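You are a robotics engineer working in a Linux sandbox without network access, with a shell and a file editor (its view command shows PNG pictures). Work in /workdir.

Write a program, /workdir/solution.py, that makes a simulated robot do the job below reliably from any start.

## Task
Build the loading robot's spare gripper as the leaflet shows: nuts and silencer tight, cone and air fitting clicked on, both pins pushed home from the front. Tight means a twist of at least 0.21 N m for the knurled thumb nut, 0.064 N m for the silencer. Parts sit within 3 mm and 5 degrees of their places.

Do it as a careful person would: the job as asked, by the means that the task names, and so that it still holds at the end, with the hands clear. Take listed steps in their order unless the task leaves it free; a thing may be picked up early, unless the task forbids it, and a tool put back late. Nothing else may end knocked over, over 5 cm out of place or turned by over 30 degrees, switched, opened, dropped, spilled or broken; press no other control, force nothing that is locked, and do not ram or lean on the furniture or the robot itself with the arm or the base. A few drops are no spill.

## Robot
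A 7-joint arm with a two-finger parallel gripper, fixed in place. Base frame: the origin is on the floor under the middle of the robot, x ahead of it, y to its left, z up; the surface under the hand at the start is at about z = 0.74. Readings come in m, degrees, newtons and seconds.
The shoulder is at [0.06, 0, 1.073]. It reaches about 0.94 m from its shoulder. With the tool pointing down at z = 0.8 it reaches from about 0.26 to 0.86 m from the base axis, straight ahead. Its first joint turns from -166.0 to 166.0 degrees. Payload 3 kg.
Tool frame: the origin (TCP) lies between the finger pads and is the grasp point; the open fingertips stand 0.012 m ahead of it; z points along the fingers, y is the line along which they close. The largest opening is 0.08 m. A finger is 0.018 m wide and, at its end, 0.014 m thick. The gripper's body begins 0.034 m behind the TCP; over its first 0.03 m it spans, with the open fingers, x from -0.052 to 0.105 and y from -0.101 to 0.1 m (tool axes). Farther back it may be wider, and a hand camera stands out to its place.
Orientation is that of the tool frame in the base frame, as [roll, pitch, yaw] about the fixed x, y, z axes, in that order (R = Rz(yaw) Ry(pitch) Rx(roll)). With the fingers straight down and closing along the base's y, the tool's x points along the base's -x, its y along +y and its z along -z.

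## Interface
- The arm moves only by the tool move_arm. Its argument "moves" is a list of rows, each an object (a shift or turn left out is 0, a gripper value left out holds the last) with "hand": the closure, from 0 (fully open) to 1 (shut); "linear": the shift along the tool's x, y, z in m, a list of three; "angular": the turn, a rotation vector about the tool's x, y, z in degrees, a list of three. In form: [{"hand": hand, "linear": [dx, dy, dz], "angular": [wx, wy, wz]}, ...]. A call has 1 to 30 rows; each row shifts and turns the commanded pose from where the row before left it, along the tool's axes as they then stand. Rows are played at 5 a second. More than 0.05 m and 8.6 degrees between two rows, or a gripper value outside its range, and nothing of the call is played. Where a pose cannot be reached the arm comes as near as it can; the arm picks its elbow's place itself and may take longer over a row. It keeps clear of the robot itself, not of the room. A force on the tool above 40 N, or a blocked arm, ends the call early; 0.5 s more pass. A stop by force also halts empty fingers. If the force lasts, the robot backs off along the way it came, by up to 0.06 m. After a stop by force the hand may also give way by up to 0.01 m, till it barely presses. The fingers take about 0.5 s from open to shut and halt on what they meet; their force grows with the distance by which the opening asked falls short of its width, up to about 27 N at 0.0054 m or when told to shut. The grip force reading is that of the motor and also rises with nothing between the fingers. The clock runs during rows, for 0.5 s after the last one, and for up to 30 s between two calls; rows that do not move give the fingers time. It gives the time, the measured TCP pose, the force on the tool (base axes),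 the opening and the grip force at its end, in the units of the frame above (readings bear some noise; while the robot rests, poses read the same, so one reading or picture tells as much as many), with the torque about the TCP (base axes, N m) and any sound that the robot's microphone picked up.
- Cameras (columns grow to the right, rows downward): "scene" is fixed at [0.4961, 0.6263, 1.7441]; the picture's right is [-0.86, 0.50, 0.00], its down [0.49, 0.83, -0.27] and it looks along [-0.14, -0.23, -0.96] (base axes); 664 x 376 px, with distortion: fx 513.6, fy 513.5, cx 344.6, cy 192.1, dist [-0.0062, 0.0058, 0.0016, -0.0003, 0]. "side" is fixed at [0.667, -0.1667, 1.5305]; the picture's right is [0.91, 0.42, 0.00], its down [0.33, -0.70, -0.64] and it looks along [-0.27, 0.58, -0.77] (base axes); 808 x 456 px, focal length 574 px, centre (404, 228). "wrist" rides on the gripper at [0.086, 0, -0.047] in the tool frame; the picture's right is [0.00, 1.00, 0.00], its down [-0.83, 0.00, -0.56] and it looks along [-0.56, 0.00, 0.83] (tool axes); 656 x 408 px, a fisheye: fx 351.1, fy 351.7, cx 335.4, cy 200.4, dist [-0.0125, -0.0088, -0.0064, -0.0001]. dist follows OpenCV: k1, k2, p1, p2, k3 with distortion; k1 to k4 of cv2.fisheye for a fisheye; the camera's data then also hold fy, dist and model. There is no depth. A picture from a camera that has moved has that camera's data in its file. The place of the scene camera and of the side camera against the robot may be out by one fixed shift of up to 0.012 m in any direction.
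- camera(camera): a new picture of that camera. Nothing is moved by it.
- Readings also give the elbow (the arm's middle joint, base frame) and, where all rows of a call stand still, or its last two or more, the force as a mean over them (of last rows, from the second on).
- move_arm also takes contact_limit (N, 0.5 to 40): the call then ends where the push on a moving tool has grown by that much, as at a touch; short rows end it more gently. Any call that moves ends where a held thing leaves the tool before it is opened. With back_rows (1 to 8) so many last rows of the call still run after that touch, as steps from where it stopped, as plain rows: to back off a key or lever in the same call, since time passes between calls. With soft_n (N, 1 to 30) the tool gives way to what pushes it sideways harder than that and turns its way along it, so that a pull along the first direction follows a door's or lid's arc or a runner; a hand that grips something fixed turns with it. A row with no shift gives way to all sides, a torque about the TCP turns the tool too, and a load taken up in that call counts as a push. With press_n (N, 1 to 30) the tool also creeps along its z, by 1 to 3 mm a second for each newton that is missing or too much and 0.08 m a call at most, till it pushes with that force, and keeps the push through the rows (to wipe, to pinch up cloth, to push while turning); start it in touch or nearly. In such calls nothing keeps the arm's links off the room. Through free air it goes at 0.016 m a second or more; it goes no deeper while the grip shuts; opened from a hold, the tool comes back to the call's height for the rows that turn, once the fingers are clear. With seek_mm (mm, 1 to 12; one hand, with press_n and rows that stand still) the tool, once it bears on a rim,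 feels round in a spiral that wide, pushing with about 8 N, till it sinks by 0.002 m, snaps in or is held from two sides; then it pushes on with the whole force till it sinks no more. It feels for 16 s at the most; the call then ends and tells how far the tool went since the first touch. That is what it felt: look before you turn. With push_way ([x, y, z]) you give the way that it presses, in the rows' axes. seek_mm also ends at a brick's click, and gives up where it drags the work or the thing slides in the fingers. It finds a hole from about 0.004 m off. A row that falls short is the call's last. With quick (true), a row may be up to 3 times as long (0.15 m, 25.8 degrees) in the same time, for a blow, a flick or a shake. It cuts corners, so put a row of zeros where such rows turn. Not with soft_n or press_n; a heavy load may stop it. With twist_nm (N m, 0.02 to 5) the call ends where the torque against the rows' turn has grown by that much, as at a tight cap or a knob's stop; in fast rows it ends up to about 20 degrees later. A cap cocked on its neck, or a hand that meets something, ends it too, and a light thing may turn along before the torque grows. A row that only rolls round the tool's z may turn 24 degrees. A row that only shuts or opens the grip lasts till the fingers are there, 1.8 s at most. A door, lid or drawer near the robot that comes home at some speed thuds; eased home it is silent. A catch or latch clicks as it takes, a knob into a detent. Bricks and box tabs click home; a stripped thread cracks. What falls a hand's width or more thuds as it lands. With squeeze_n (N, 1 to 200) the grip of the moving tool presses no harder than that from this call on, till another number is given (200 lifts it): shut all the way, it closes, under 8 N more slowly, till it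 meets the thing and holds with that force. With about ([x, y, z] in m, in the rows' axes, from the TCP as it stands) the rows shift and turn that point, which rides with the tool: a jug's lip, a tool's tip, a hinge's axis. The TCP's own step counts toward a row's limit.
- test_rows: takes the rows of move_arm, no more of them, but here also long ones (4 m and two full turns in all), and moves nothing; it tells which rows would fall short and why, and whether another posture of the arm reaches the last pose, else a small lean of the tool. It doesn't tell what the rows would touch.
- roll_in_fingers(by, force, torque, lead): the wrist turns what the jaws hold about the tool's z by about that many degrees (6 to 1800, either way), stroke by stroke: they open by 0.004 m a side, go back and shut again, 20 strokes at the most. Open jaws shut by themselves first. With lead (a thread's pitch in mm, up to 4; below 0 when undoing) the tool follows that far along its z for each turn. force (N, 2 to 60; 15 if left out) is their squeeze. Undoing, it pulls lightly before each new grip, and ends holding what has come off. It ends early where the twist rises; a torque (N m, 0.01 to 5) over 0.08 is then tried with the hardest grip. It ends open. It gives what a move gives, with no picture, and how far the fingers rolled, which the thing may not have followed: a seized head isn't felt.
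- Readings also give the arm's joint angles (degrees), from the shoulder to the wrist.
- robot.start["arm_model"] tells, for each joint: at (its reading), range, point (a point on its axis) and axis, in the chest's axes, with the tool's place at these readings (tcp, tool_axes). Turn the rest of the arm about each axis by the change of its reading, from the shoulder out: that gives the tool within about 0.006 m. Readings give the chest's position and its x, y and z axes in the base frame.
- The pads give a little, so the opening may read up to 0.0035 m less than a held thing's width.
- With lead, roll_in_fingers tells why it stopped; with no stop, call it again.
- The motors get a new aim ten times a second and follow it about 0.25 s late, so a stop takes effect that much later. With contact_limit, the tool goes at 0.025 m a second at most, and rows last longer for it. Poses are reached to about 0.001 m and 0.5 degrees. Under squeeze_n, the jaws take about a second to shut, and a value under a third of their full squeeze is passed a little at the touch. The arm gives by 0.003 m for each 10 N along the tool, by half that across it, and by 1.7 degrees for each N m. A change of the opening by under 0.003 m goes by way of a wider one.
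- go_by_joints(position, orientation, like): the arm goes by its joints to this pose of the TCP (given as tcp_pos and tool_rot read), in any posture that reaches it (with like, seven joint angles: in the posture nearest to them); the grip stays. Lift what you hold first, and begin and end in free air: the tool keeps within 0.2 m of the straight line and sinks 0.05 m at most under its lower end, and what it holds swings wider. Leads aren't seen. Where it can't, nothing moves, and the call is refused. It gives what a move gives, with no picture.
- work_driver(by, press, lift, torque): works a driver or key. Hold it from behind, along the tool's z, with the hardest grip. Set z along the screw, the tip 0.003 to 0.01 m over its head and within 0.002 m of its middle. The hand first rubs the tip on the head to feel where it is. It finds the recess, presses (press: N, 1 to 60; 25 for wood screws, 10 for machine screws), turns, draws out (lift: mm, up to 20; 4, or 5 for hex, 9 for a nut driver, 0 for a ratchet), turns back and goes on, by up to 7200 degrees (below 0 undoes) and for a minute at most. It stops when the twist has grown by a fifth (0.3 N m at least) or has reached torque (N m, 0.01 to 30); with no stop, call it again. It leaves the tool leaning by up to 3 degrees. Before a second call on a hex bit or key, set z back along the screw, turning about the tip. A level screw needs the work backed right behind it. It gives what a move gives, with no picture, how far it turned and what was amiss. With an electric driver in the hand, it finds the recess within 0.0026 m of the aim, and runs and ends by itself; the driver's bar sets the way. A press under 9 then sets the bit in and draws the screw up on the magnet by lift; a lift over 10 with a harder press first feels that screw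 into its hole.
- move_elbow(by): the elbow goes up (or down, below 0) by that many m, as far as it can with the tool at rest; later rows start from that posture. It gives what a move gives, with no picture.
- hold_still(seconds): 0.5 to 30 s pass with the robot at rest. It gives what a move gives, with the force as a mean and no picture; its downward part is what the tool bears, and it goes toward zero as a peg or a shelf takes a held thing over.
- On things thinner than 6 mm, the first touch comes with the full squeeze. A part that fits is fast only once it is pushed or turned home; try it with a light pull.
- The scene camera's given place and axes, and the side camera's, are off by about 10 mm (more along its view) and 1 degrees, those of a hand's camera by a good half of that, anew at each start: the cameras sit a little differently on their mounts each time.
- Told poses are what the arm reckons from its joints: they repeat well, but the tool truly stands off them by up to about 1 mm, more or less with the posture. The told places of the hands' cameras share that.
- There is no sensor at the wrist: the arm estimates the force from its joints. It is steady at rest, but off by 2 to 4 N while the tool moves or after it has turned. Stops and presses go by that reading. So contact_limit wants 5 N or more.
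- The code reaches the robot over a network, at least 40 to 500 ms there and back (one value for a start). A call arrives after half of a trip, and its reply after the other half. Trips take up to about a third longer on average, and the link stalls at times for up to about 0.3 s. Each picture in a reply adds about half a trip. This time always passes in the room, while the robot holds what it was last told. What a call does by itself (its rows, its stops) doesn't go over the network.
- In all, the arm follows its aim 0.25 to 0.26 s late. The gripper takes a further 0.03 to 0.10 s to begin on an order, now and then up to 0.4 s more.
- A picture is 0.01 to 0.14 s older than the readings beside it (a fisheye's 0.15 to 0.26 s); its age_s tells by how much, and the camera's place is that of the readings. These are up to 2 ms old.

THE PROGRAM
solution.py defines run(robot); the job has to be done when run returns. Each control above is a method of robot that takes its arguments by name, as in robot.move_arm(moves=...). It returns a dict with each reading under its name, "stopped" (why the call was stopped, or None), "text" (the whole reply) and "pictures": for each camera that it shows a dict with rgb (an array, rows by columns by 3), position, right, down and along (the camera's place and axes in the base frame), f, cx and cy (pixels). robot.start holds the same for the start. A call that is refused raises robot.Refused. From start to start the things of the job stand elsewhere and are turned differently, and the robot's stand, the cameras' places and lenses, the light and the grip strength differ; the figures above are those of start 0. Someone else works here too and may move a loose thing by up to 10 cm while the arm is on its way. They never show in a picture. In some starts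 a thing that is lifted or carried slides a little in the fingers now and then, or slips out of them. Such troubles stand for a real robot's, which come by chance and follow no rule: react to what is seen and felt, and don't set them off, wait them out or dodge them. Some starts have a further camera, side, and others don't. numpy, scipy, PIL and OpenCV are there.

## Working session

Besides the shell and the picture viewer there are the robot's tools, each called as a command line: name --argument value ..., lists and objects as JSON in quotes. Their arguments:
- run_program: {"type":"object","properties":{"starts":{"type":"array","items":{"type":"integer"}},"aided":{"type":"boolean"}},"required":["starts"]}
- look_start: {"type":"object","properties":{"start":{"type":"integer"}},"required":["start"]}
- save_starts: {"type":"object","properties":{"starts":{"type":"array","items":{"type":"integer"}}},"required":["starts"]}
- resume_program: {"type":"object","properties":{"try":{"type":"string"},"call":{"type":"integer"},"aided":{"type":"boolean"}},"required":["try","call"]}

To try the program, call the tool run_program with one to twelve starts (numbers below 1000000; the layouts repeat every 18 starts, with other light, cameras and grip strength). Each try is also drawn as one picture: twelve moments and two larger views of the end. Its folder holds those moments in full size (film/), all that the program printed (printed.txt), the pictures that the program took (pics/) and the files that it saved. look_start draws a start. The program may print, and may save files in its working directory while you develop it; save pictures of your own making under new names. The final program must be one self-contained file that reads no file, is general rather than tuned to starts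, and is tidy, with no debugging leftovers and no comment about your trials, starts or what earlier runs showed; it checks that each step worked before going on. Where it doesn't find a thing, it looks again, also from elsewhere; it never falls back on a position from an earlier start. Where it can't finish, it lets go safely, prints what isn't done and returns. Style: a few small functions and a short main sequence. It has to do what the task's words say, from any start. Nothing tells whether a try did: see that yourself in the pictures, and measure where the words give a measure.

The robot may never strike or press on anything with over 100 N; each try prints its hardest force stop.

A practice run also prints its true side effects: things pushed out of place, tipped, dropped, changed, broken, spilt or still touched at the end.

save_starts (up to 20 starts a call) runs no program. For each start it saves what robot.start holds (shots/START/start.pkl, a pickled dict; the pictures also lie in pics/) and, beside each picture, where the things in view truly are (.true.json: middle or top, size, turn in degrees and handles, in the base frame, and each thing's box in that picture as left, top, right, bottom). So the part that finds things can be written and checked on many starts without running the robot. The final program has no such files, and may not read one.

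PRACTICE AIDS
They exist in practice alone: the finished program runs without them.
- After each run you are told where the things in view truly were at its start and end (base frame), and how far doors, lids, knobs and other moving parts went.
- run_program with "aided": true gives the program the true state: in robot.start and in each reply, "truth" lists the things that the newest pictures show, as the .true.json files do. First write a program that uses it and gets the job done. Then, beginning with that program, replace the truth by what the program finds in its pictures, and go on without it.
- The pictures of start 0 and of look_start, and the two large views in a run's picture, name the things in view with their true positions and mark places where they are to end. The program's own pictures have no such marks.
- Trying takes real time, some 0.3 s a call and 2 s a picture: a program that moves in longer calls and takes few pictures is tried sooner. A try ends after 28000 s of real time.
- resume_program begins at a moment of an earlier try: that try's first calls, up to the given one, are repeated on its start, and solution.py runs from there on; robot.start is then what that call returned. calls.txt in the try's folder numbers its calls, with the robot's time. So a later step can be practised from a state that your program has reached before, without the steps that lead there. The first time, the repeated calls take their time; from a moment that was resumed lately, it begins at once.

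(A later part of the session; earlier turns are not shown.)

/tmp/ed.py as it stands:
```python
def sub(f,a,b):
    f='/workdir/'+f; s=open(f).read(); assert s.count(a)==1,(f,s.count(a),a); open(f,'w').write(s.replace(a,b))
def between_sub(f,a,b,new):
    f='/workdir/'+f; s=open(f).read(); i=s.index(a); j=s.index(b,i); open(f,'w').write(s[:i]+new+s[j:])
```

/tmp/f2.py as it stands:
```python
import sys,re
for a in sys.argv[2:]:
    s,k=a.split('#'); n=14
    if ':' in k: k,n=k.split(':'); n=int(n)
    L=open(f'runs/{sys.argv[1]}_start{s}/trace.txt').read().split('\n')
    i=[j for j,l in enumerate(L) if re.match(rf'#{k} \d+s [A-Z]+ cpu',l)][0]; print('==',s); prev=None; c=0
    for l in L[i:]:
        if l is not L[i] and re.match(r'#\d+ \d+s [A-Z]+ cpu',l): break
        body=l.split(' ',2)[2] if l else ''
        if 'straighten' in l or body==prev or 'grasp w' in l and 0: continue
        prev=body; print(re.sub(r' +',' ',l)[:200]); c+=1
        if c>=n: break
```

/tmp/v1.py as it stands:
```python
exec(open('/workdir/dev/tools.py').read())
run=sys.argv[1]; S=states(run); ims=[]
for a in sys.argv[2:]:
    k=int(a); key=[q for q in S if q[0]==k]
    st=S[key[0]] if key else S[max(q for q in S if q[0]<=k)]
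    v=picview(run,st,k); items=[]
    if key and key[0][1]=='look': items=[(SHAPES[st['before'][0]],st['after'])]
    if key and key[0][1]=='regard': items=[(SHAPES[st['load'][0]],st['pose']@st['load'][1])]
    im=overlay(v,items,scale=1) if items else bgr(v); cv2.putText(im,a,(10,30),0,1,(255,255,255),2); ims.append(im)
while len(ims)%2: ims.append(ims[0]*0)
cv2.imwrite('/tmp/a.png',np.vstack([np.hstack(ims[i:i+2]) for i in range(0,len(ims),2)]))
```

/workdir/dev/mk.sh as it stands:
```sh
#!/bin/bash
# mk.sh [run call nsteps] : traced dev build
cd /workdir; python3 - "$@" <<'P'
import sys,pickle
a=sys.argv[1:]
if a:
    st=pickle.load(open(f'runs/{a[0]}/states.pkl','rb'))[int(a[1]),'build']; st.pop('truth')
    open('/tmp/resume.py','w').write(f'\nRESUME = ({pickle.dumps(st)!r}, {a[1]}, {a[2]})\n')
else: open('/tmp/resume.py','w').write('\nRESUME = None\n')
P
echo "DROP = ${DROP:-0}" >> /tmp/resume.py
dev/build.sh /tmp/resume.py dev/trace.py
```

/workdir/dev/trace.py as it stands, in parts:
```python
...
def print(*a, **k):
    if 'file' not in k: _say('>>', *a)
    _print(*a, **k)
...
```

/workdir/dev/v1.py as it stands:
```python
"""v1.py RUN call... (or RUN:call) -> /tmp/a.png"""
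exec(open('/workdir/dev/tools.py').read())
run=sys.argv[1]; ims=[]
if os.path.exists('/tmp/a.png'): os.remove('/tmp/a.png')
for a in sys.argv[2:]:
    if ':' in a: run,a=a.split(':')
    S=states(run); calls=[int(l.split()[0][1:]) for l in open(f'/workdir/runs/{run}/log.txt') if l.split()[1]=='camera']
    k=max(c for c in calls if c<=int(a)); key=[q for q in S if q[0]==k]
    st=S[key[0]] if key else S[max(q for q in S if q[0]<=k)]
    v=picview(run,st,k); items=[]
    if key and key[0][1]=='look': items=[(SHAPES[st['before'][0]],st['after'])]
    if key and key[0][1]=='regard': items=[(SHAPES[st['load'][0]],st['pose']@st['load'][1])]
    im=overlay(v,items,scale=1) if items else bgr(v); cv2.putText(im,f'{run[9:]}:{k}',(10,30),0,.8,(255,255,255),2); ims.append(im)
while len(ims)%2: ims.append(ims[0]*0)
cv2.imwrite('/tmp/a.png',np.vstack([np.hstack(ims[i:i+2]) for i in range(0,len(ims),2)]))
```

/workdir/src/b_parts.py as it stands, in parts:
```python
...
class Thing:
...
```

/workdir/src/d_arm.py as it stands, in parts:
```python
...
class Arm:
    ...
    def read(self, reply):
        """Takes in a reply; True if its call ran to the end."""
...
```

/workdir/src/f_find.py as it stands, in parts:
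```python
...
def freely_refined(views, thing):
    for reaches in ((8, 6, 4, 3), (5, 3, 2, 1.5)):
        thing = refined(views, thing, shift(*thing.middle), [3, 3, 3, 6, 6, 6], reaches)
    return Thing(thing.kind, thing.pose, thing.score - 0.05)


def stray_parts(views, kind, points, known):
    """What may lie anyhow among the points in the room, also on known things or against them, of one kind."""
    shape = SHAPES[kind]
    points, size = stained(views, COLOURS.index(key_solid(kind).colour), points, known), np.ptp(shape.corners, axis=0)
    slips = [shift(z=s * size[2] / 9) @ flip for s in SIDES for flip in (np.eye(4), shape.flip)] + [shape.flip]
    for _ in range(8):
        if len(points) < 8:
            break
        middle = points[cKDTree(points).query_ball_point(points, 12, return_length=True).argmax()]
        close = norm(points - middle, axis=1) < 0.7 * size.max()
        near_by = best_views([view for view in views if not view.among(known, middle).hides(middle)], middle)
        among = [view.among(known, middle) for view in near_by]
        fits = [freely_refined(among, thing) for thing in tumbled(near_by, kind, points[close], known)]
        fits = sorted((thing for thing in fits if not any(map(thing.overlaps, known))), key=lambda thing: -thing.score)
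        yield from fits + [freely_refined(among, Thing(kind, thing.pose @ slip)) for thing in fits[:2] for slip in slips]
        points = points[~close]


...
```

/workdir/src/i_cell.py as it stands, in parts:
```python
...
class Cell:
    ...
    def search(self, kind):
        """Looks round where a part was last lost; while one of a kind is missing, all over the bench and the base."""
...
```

```bash
cd /workdir; python3 /tmp/f2.py 019 '240#968:200' | grep -v "inspect\|FORGET\|None$\|look True\|cannot get" | cut -c1-170 | head -30; python3 /tmp/f2.py 019 '234#454:12' | cut -c1-170;  python3 /tmp/f2.py 019 '240#408:14' '231#221:14' '230#492:14' '236#844:10'| cut -c1-170
```

```text
== 240
#968 1832s JAW cpu 151
#989 1965s plan holds jaw[25, 147, -27]z-0.0 0.79 c39.4 lean 17/17 roll -22/-32 w32 at [-11.8 -0. 32.7]
#990 1965s detour 0 jaw[25, 147, -27]z-0.0 0.79 end z -0.0
#996 1993s grasp w 31.6 off [ 0.1 -0. 0.3 0.1 0. -0.2] F [ 0.9 0.9 -1.2] g 42.0
#996 1993s set down at [-180.3 -79.8 -24.4]
#999 2000s DROP row 11 of 18 [-162. -21. 143.]
#1000 2002s >> Trying again: the jaw slipped out of the fingers.
#1012 2022s stock 3 [] missing {'jaw': 1} [('jaw', [-342, 166, -27], 92), ('jaw', [-30, 1, 123], 0)]
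#1030 2058s stock 12 [] missing {'jaw': 1} [('jaw', [-342, 166, -27], 92), ('jaw', [-30, 1, 123], 0)]
#1044 2112s strays 65 s ['jaw[105, 9, -14]z-0.0 0.36', 'jaw[104, 5, -9]z0.1 0.33', 'jaw[104, 7, -9]z0.0 0.31']
#1044 2112s stock 18 ['jaw[-344, 166, -27]z-0.0 0.66 err [-1.7 -0.6 0.3] tilt 92'] missing {} []
#1052 2192s look False [0.49, 0.37] moved [ 0. 0.3 -0.5 0.1 -0.1 0. ] err [-0.5 -0.7 0.4] tilt 92
#1058 2201s stock 3 [] missing {'jaw': 1} [('jaw', [-342, 166, -27], 92), ('jaw', [-30, 1, 123], 0)]
#1076 2239s stock 12 ['jaw[-343, 166, -27]z-0.0 0.67 err [-0.8 -0.7 0.4] tilt 92'] missing {} []
#1084 2290s look False [0.51, 0.59] moved [ 0.1 -0.3 0.4 1.6 -0.1 0.1] err [-0.7 0.7 0.5] tilt 92
#1090 2300s stock 3 [] missing {'jaw': 1} [('jaw', [-342, 166, -27], 92), ('jaw', [-30, 1, 123], 0)]
#1108 2332s stock 12 ['jaw[-343, 166, -27]z-0.0 0.67 err [-0.7 -0.7 0.3] tilt 92'] missing {} []
#1118 2375s look False [0.45, 0.38] moved [ 0. 0.8 -0.2 1.4 -0.1 0.1] err [-0.6 -0.5 0.4] tilt 92
#1124 2384s stock 3 ['jaw[-343, 166, -27]z-0.0 0.68 err [-0.7 -0.7 0.3] tilt 92'] missing {} []
#1132 2413s look False [0.54, 0.36] moved [ 0.1 1.4 -0.5 1.6 -0.1 0.1] err [-0.5 -0.2 0.3] tilt 92
#1140 2427s stock 3 [] missing {'jaw': 1} [('jaw', [-342, 166, -27], 92), ('jaw', [-30, 1, 123], 0)]
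#1162 2467s stock 12 [] missing {'jaw': 1} [('jaw', [-342, 166, -27], 92), ('jaw', [-30, 1, 123], 0)]
#1174 2501s strays 50 s ['jaw[-138, 203, 2]z-0.9 0.32', 'jaw[-137, 198, -6]z0.9 0.27', 'jaw[-136, 198, -7]z-0.9 0.27']
#1174 2501s stock 18 ['jaw[-343, 166, -27]z-0.0 0.63 err [-1.2 -0.7 0.3] tilt 92'] missing {} []
#1184 2567s look False [0.49, 0.33] moved [-0. 0.2 0.3 0.4 -0. 0. ] err [-0.9 0.4 0.4] tilt 92
#1192 2581s stock 3 ['jaw[-343, 166, -27]z-0.0 0.69 err [-0.6 -0.7 0.3] tilt 92'] missing {} []
#1194 2587s FAILED jaw the jaw is not in its place
#1194 2587s >> Stopped: gave up.
#1194 2587s >> Not fitted: jaw, pin, pin, pad, pad.
== 234
#454 772s NUT cpu 55
#456 776s look True [0.84, 0.83] moved [ 0.4 0.3 0.1 -0. 0. 1. ] err [-0.4 1.3 1.2] tilt 0
#457 776s plan holds nut[-235, -168, -22] 0.82 c0.9 lean 0/0 roll -24/27 w28.6 at [-0. 0. 20.]
#463 786s grasp w 27.8 off [ 0.5 -0.4 0.7 0. -0.4 0.2] F [ 1.4 -1.2 -2.6] g 23.0
#465 793s ! ['heard: thud']
#466 794s DROP row 15 of 18 [ 79. 2. 152.]
#467 795s >> Trying again: the nut slipped out of the fingers.
#469 800s inspect None [(0.8, 0.06), (3.9, 0.09), (8.7, 0.08)] err [48.1 34.1 77.5] tilt 90
#475 810s stock 3 ['nut[32, -33, 14]z-0.0 0.83 err [ 0.3 0.6 -0.1] tilt 90'] missing {} []
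#477 814s look True [0.9, 0.89] moved [ 0.1 -0.2 -0.4 0.1 -1.1 -0.1] err [0.4 0.9 0.1] tilt 90
#477 814s plan holds nut[32, -33, 14]z0.0 0.83 None
#477 814s >> Trying again: the fingers cannot get at the nut.
== 240
#408 786s HEAD cpu 114
#410 791s look True [0.88, 0.88] moved [-0.1 0.1 -0.3 -0. -0. -0. ] err [-0.7 -0.3 0.1] tilt 0
#411 791s plan holds head[-108, -155, -14] 0.89 c2.9 lean 0/0 roll 3/30 w44 at [27. 0. 33.]
#418 804s grasp w 44.0 off [-0.5 0.3 0.1 0. -0. 0. ] F [ 0.3 -0.5 0.1] g 42.6
#420 807s ! ['stopped in row 7: the held thing left the tool; the commanded pose is now the measured one']
#421 809s >> Trying again: the head slipped out of the fingers.
#423 812s inspect None [(-0.6, 0.09), (40.5, 0.12), (43.4, 0.11)] err [111.1 158.4 99.3] tilt 0
#425 816s inspect 0 [(0.4, 0.81), (3.9, 0.66), (7.0, 0.55)] err [-0.8 0.2 0.3] tilt 180
#431 826s stock 3 ['head[-112, -159, -14] 0.87 err [-0.6 -1. 0.1] tilt 0'] missing {} []
#433 832s look True [0.87, 0.87] moved [-0.1 -0.1 -0.1 0. 0. -0.1] err [-0.5 -0.9 -0. ] tilt 0
#434 832s plan holds head[-112, -159, -14] 0.87 c2.9 lean 0/0 roll 3/30 w44 at [27. -0. 33.]
#439 842s grasp w 44.0 off [ 0.2 0.3 0.3 -0. -0.2 -0. ] F [ 0.5 -0.7 2.4] g 42.2
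#441 847s ! ['stopped in row 10: the held thing left the tool; the commanded pose is now the measured one']
#442 848s >> Trying again: the head slipped out of the fingers.
== 231
#221 379s COLLAR cpu 66
#223 384s look True [0.9, 0.89] moved [ 0.1 -0.2 -0.1 -0. -0. 0. ] err [ 0.1 -1. -0.4] tilt 0
#224 384s plan holds collar[-343, -174, -28] 0.84 c2.4 lean 0/0 roll -20/-7 w50.6 at [ 0. -0. 15.]
#230 395s grasp w 49.3 off [ 0.1 0.2 0.2 -0. -0.4 -0.2] F [-0.2 1.2 0.9] g 23.2
#232 401s ! ['heard: thud', 'stopped in row 17: the held thing left the tool; the commanded pose is now the measured one']
#233 402s >> Trying again: the collar slipped out of the fingers.
#235 404s inspect None [(0.6, 0.09), (2.5, 0.09), (11.8, 0.05)] err [-44.3 -47.7 12.9] tilt 54
#241 414s stock 3 [] missing {'collar': 1} [('collar', [44, 48, -9], 54)]
#259 445s stock 12 [] missing {'collar': 1} [('collar', [44, 48, -9], 54)]
#271 468s strays 15 s ['collar[44, 47, -9]z-0.6 0.75', 'collar[44, 47, -9]z-0.6 0.75', 'collar[44, 47, -10]z0.6 0.74']
#271 468s stock 18 ['collar[44, 47, -9]z-0.6 0.75 err [ 0. -0.4 -0.3] tilt 54'] missing {} []
#273 499s look True [0.88, 0.88] moved [-0.1 -0.1 -0.1 -0.4 -0.8 -0. ] err [ 0.1 -0.6 -0.3] tilt 54
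#274 499s plan holds collar[44, 47, -9]z0.6 0.75 c24.4 lean 35/20 roll -48/23 w50.6 at [-8.3 4.9 20.8]
#286 521s >> Trying again: the fingers did not close on the collar.
== 230
#492 986s PISTON cpu 70
#494 990s look True [0.84, 0.83] moved [-0.7 -0.2 -0. -0. 0. -0.2] err [ 0.2 -0.6 -0.1] tilt 0
#495 990s plan holds piston[-196, 120, 24] 0.79 c0.9 lean 0/0 roll -26/-22 w11.8 at [ 0. -0. 99.]
#501 1002s grasp w 11.7 off [ 0. -0.6 -0.1 0.3 0.1 0.3] F [ 1.5 1.1 -0.4] g 28.1
#503 1006s ! ['stopped in row 8: the held thing left the tool; the commanded pose is now the measured one']
#504 1008s >> Trying again: the piston slipped out of the fingers.
#506 1011s inspect None [(-0.2, 0.07), (11.5, 0.11), (3.3, 0.11)] err [ 198.6 -121.7 48.2] tilt 0
#508 1014s inspect 0.3 [(0.3, 0.95), (3.0, 0.55), (8.0, 0.4)] err [-0.1 -0.8 0.2] tilt 0
#516 1029s stock 3 ['piston[-199, 122, 24] 0.78 err [ 0. -0.1 -0.1] tilt 0'] missing {} []
#518 1037s look True [0.82, 0.82] moved [ 0. -0.1 -0. -0. 0. -3.4] err [ 0. -0.1 -0.1] tilt 0
#519 1037s plan holds piston[-199, 122, 24] 0.78 c0.9 lean 0/0 roll -19/-20 w11.8 at [-0. -0. 99.]
#527 1052s grasp w 11.7 off [ 0. -0.6 0.4 0.3 -0. -0.1] F [ 0.7 -0.5 -0.7] g 29.1
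#530 1057s regard True 21 [ 1.1 -0.1 0.4 -0.1 -0.7 -0. ] 0.78 0.78 err [ 0.2 -0.7 -0.6] tilt 0
#533 1068s push True [57.9, -0.1] at [-0.7 -0.4 -0.1] F [1. 0.1 2.8] J [-44, 2, -16, 149, 0, 31, -25]
== 236
#844 1498s JAW cpu 160
#846 1505s look True [0.79, 0.78] moved [-0.5 -0.3 -0.2 -0. 0.2 -0.1] err [-0.7 0.8 -0.5] tilt 75
#847 1505s plan holds jaw[183, 120, -15]z0.2 0.79 c30.5 lean 19/60 roll 127/37 w32 at [-8.4 0. 48.2]
#854 1523s grasp w 32.2 off [ 0.7 -0.2 -0.4 0.4 0.1 0.3] F [1.1 3.3 1.4] g 36.6
#857 1528s regard False 21 [ 0. 0. 0. -0. -0. 0.] 0.27 0.27 err [ 1.1 -0.3 -0.1] tilt 2
#857 1528s >> Trying again: the jaw has swung too far in the fingers.
#857 1528s set down at [ 17.1 -195.2 -23.4]
#860 1535s regard True 27 [-1.2 0.2 1.4 -0.2 4.9 0.3] 0.49 0.53 err [-0.6 -0.4 -1.1] tilt 75
#866 1547s inspect None [(-0.7, 0.11), (4.3, 0.17), (16.6, 0.17)] err [61.6 -0.9 0.2] tilt 0
#868 1550s inspect 0.6 [(0.6, 0.74), (2.9, 0.61), (7.0, 0.58)] err [-0.4 -0.9 0.2] tilt 0
```

```bash
cd /workdir; grep -n "jaw\[" runs/019_start240/trace.txt | cut -c1-420 | head -3; grep -h "regard False" runs/01[4-9]_*/trace.txt | wc -l; grep -c "regard False" runs/01[45]_*/trace.txt | grep -v ":0"; grep -h "regard True" runs/01[45]_*/trace.txt | awk '{ if ($0 ~ /err/) {split($0,a," err"); n=split(a[1],b," ")} else n=split($0,b," "); print b[n]}' | sort -n | head -12 | tr '\n' ' '; python3 dev/v1.py 019_start236 857 860 019_start240:970 019_start234:477
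```

```text
58:#255 472s   FORGET jaw[44, 89, 10] 0.79 err [ 18.5 -59.1  37.2] tilt 92
59:#259 478s   stock 3 ['barrel[170, 140, -9]z-0.0 0.87 err [-1.3 -0.5 -0.7] tilt 90', 'jaw[25, 148, -27]z-0.0 0.79 err [-0.8 -0.   0.3] tilt 92'] missing {} []
223:#952 1798s   plan holds jaw[177, 3, 10] 0.76 c1.3 lean 0/0 roll 47/30 w32 at [-0.  0. 73.]
42
```

View /tmp/a.png

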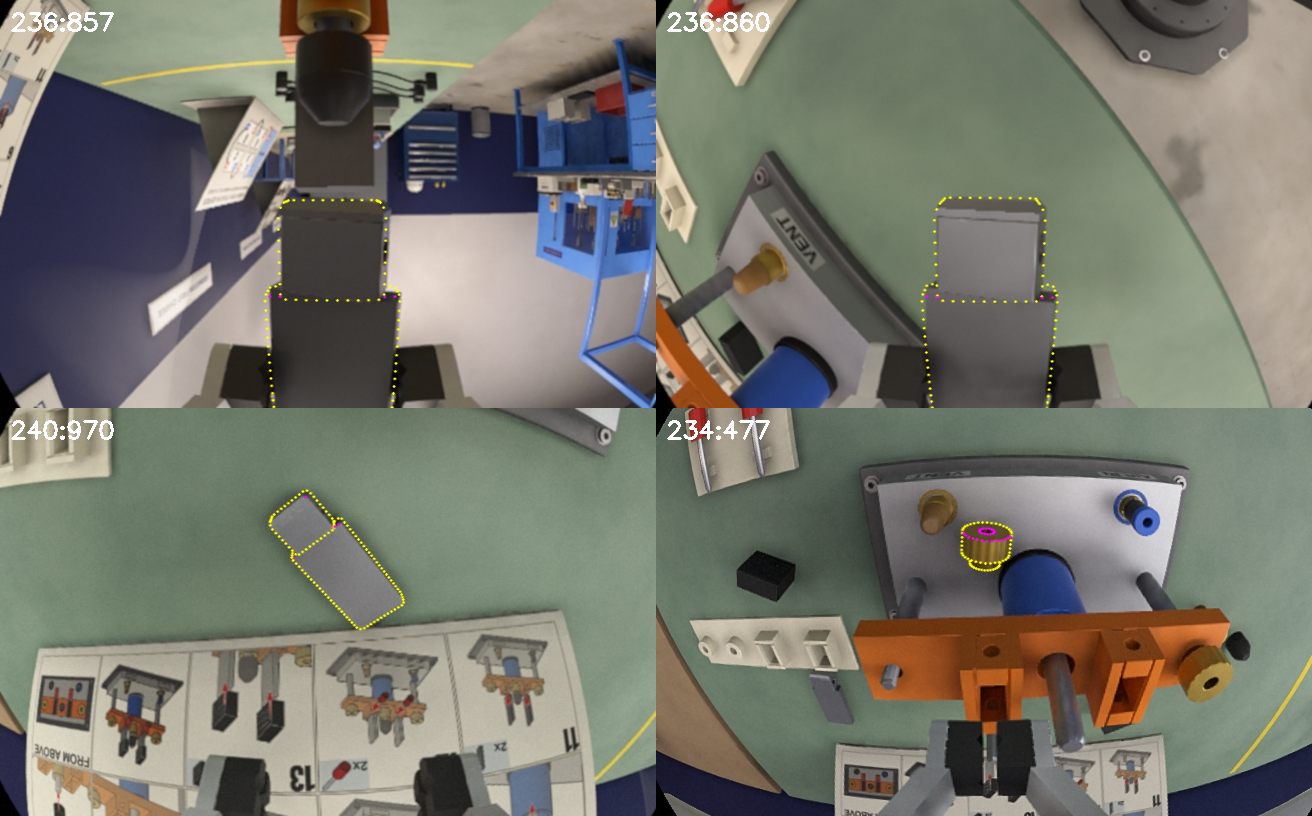

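```bash
cd /workdir; cat > /tmp/g1.py <<'E'
import re,glob,collections,numpy as np
S=collections.defaultdict(list)
for f in sorted(glob.glob('runs/01[2-9]_*/trace.txt')):
    kind=None; prev=''
    for l in open(f):
        m=re.match(r'#\d+ \d+s ([A-Z]+) cpu',l)
        if m: kind=m.group(1)
        m=re.search(r'regard (\w+) (\d+) \[.*?\] (\S+) (\S+)',l)
        if m:
            S[kind].append(float(m.group(4)))
            if float(m.group(4))<0.47 and 'set down' not in prev and '019_start230' not in f: print(f[5:-10],kind,re.sub(' +',' ',l.strip())[:130])
        prev=l
for k,v in S.items(): print(k,len(v),np.percentile(v,[0,5,25,50]).round(2))
E
python3 /tmp/g1.py | tail -50
```

```text
018_start216 NUT #574 873s regard False 21 [ 0. 0. -0. 0. -0. 0.] 0.29 0.29 err [ 0.4 -2.2 -1.8] tilt 49
019_start236 NUT #530 918s regard False 21 [-0.3 -0.1 -1. -0. -1.1 0. ] 0.39 0.45 err [ 3.6 -0.9 1.4] tilt 89
019_start236 JAW #857 1528s regard False 21 [ 0. 0. 0. -0. -0. 0.] 0.27 0.27 err [ 1.1 -0.3 -0.1] tilt 2
FITTING 47 [0.25 0.49 0.72 0.78]
SILENCER 57 [0.19 0.21 0.76 0.82]
COLLAR 34 [0.56 0.59 0.67 0.7 ]
BARREL 56 [0.32 0.66 0.79 0.84]
PISTON 35 [0.09 0.11 0.73 0.79]
HEAD 29 [0.71 0.72 0.81 0.85]
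NUT 80 [0.29 0.58 0.7  0.79]
BUSH 74 [0.22 0.55 0.65 0.69]
CONE 28 [0.59 0.6  0.75 0.83]
JAW 61 [0.21 0.5  0.59 0.72]
PIN 50 [0.15 0.65 0.7  0.75]
SPRING 30 [0.44 0.65 0.74 0.78]
PAD 187 [0.13 0.16 0.84 0.89]
```

```bash
cd /workdir; cat > /tmp/e.py <<'E'
exec(open('/tmp/ed.py').read())
sub('src/f_find.py','''        yield from fits + [freely_refined(among, Thing(kind, thing.pose @ slip)) for thing in fits[:2] for slip in slips]
''','''        yield from fits
        yield from (freely_refined(among, Thing(kind, thing.pose @ slip)) for thing in fits[:2] for slip in slips)
''')
E
python3 /tmp/e.py; awk 'length>120{print FILENAME": "FNR": "length}' src/*.py; export OMP_NUM_THREADS=1; (timeout 500 python3 dev/fake.py 14 2>&1 | tail -4 | cut -c1-200) ; dev/mk.sh; cp -r src bak/src_020
```

```text
  plan pin holds c19.7 lean 1/2 at [-3. -6. 20.]
  set down pin [ 324. -181.  -24.] [ 1.   0.3 -0. ] lean 1.0 cpu 38
The gripper is built.
14 calls 521 t 972 cpu 44
```

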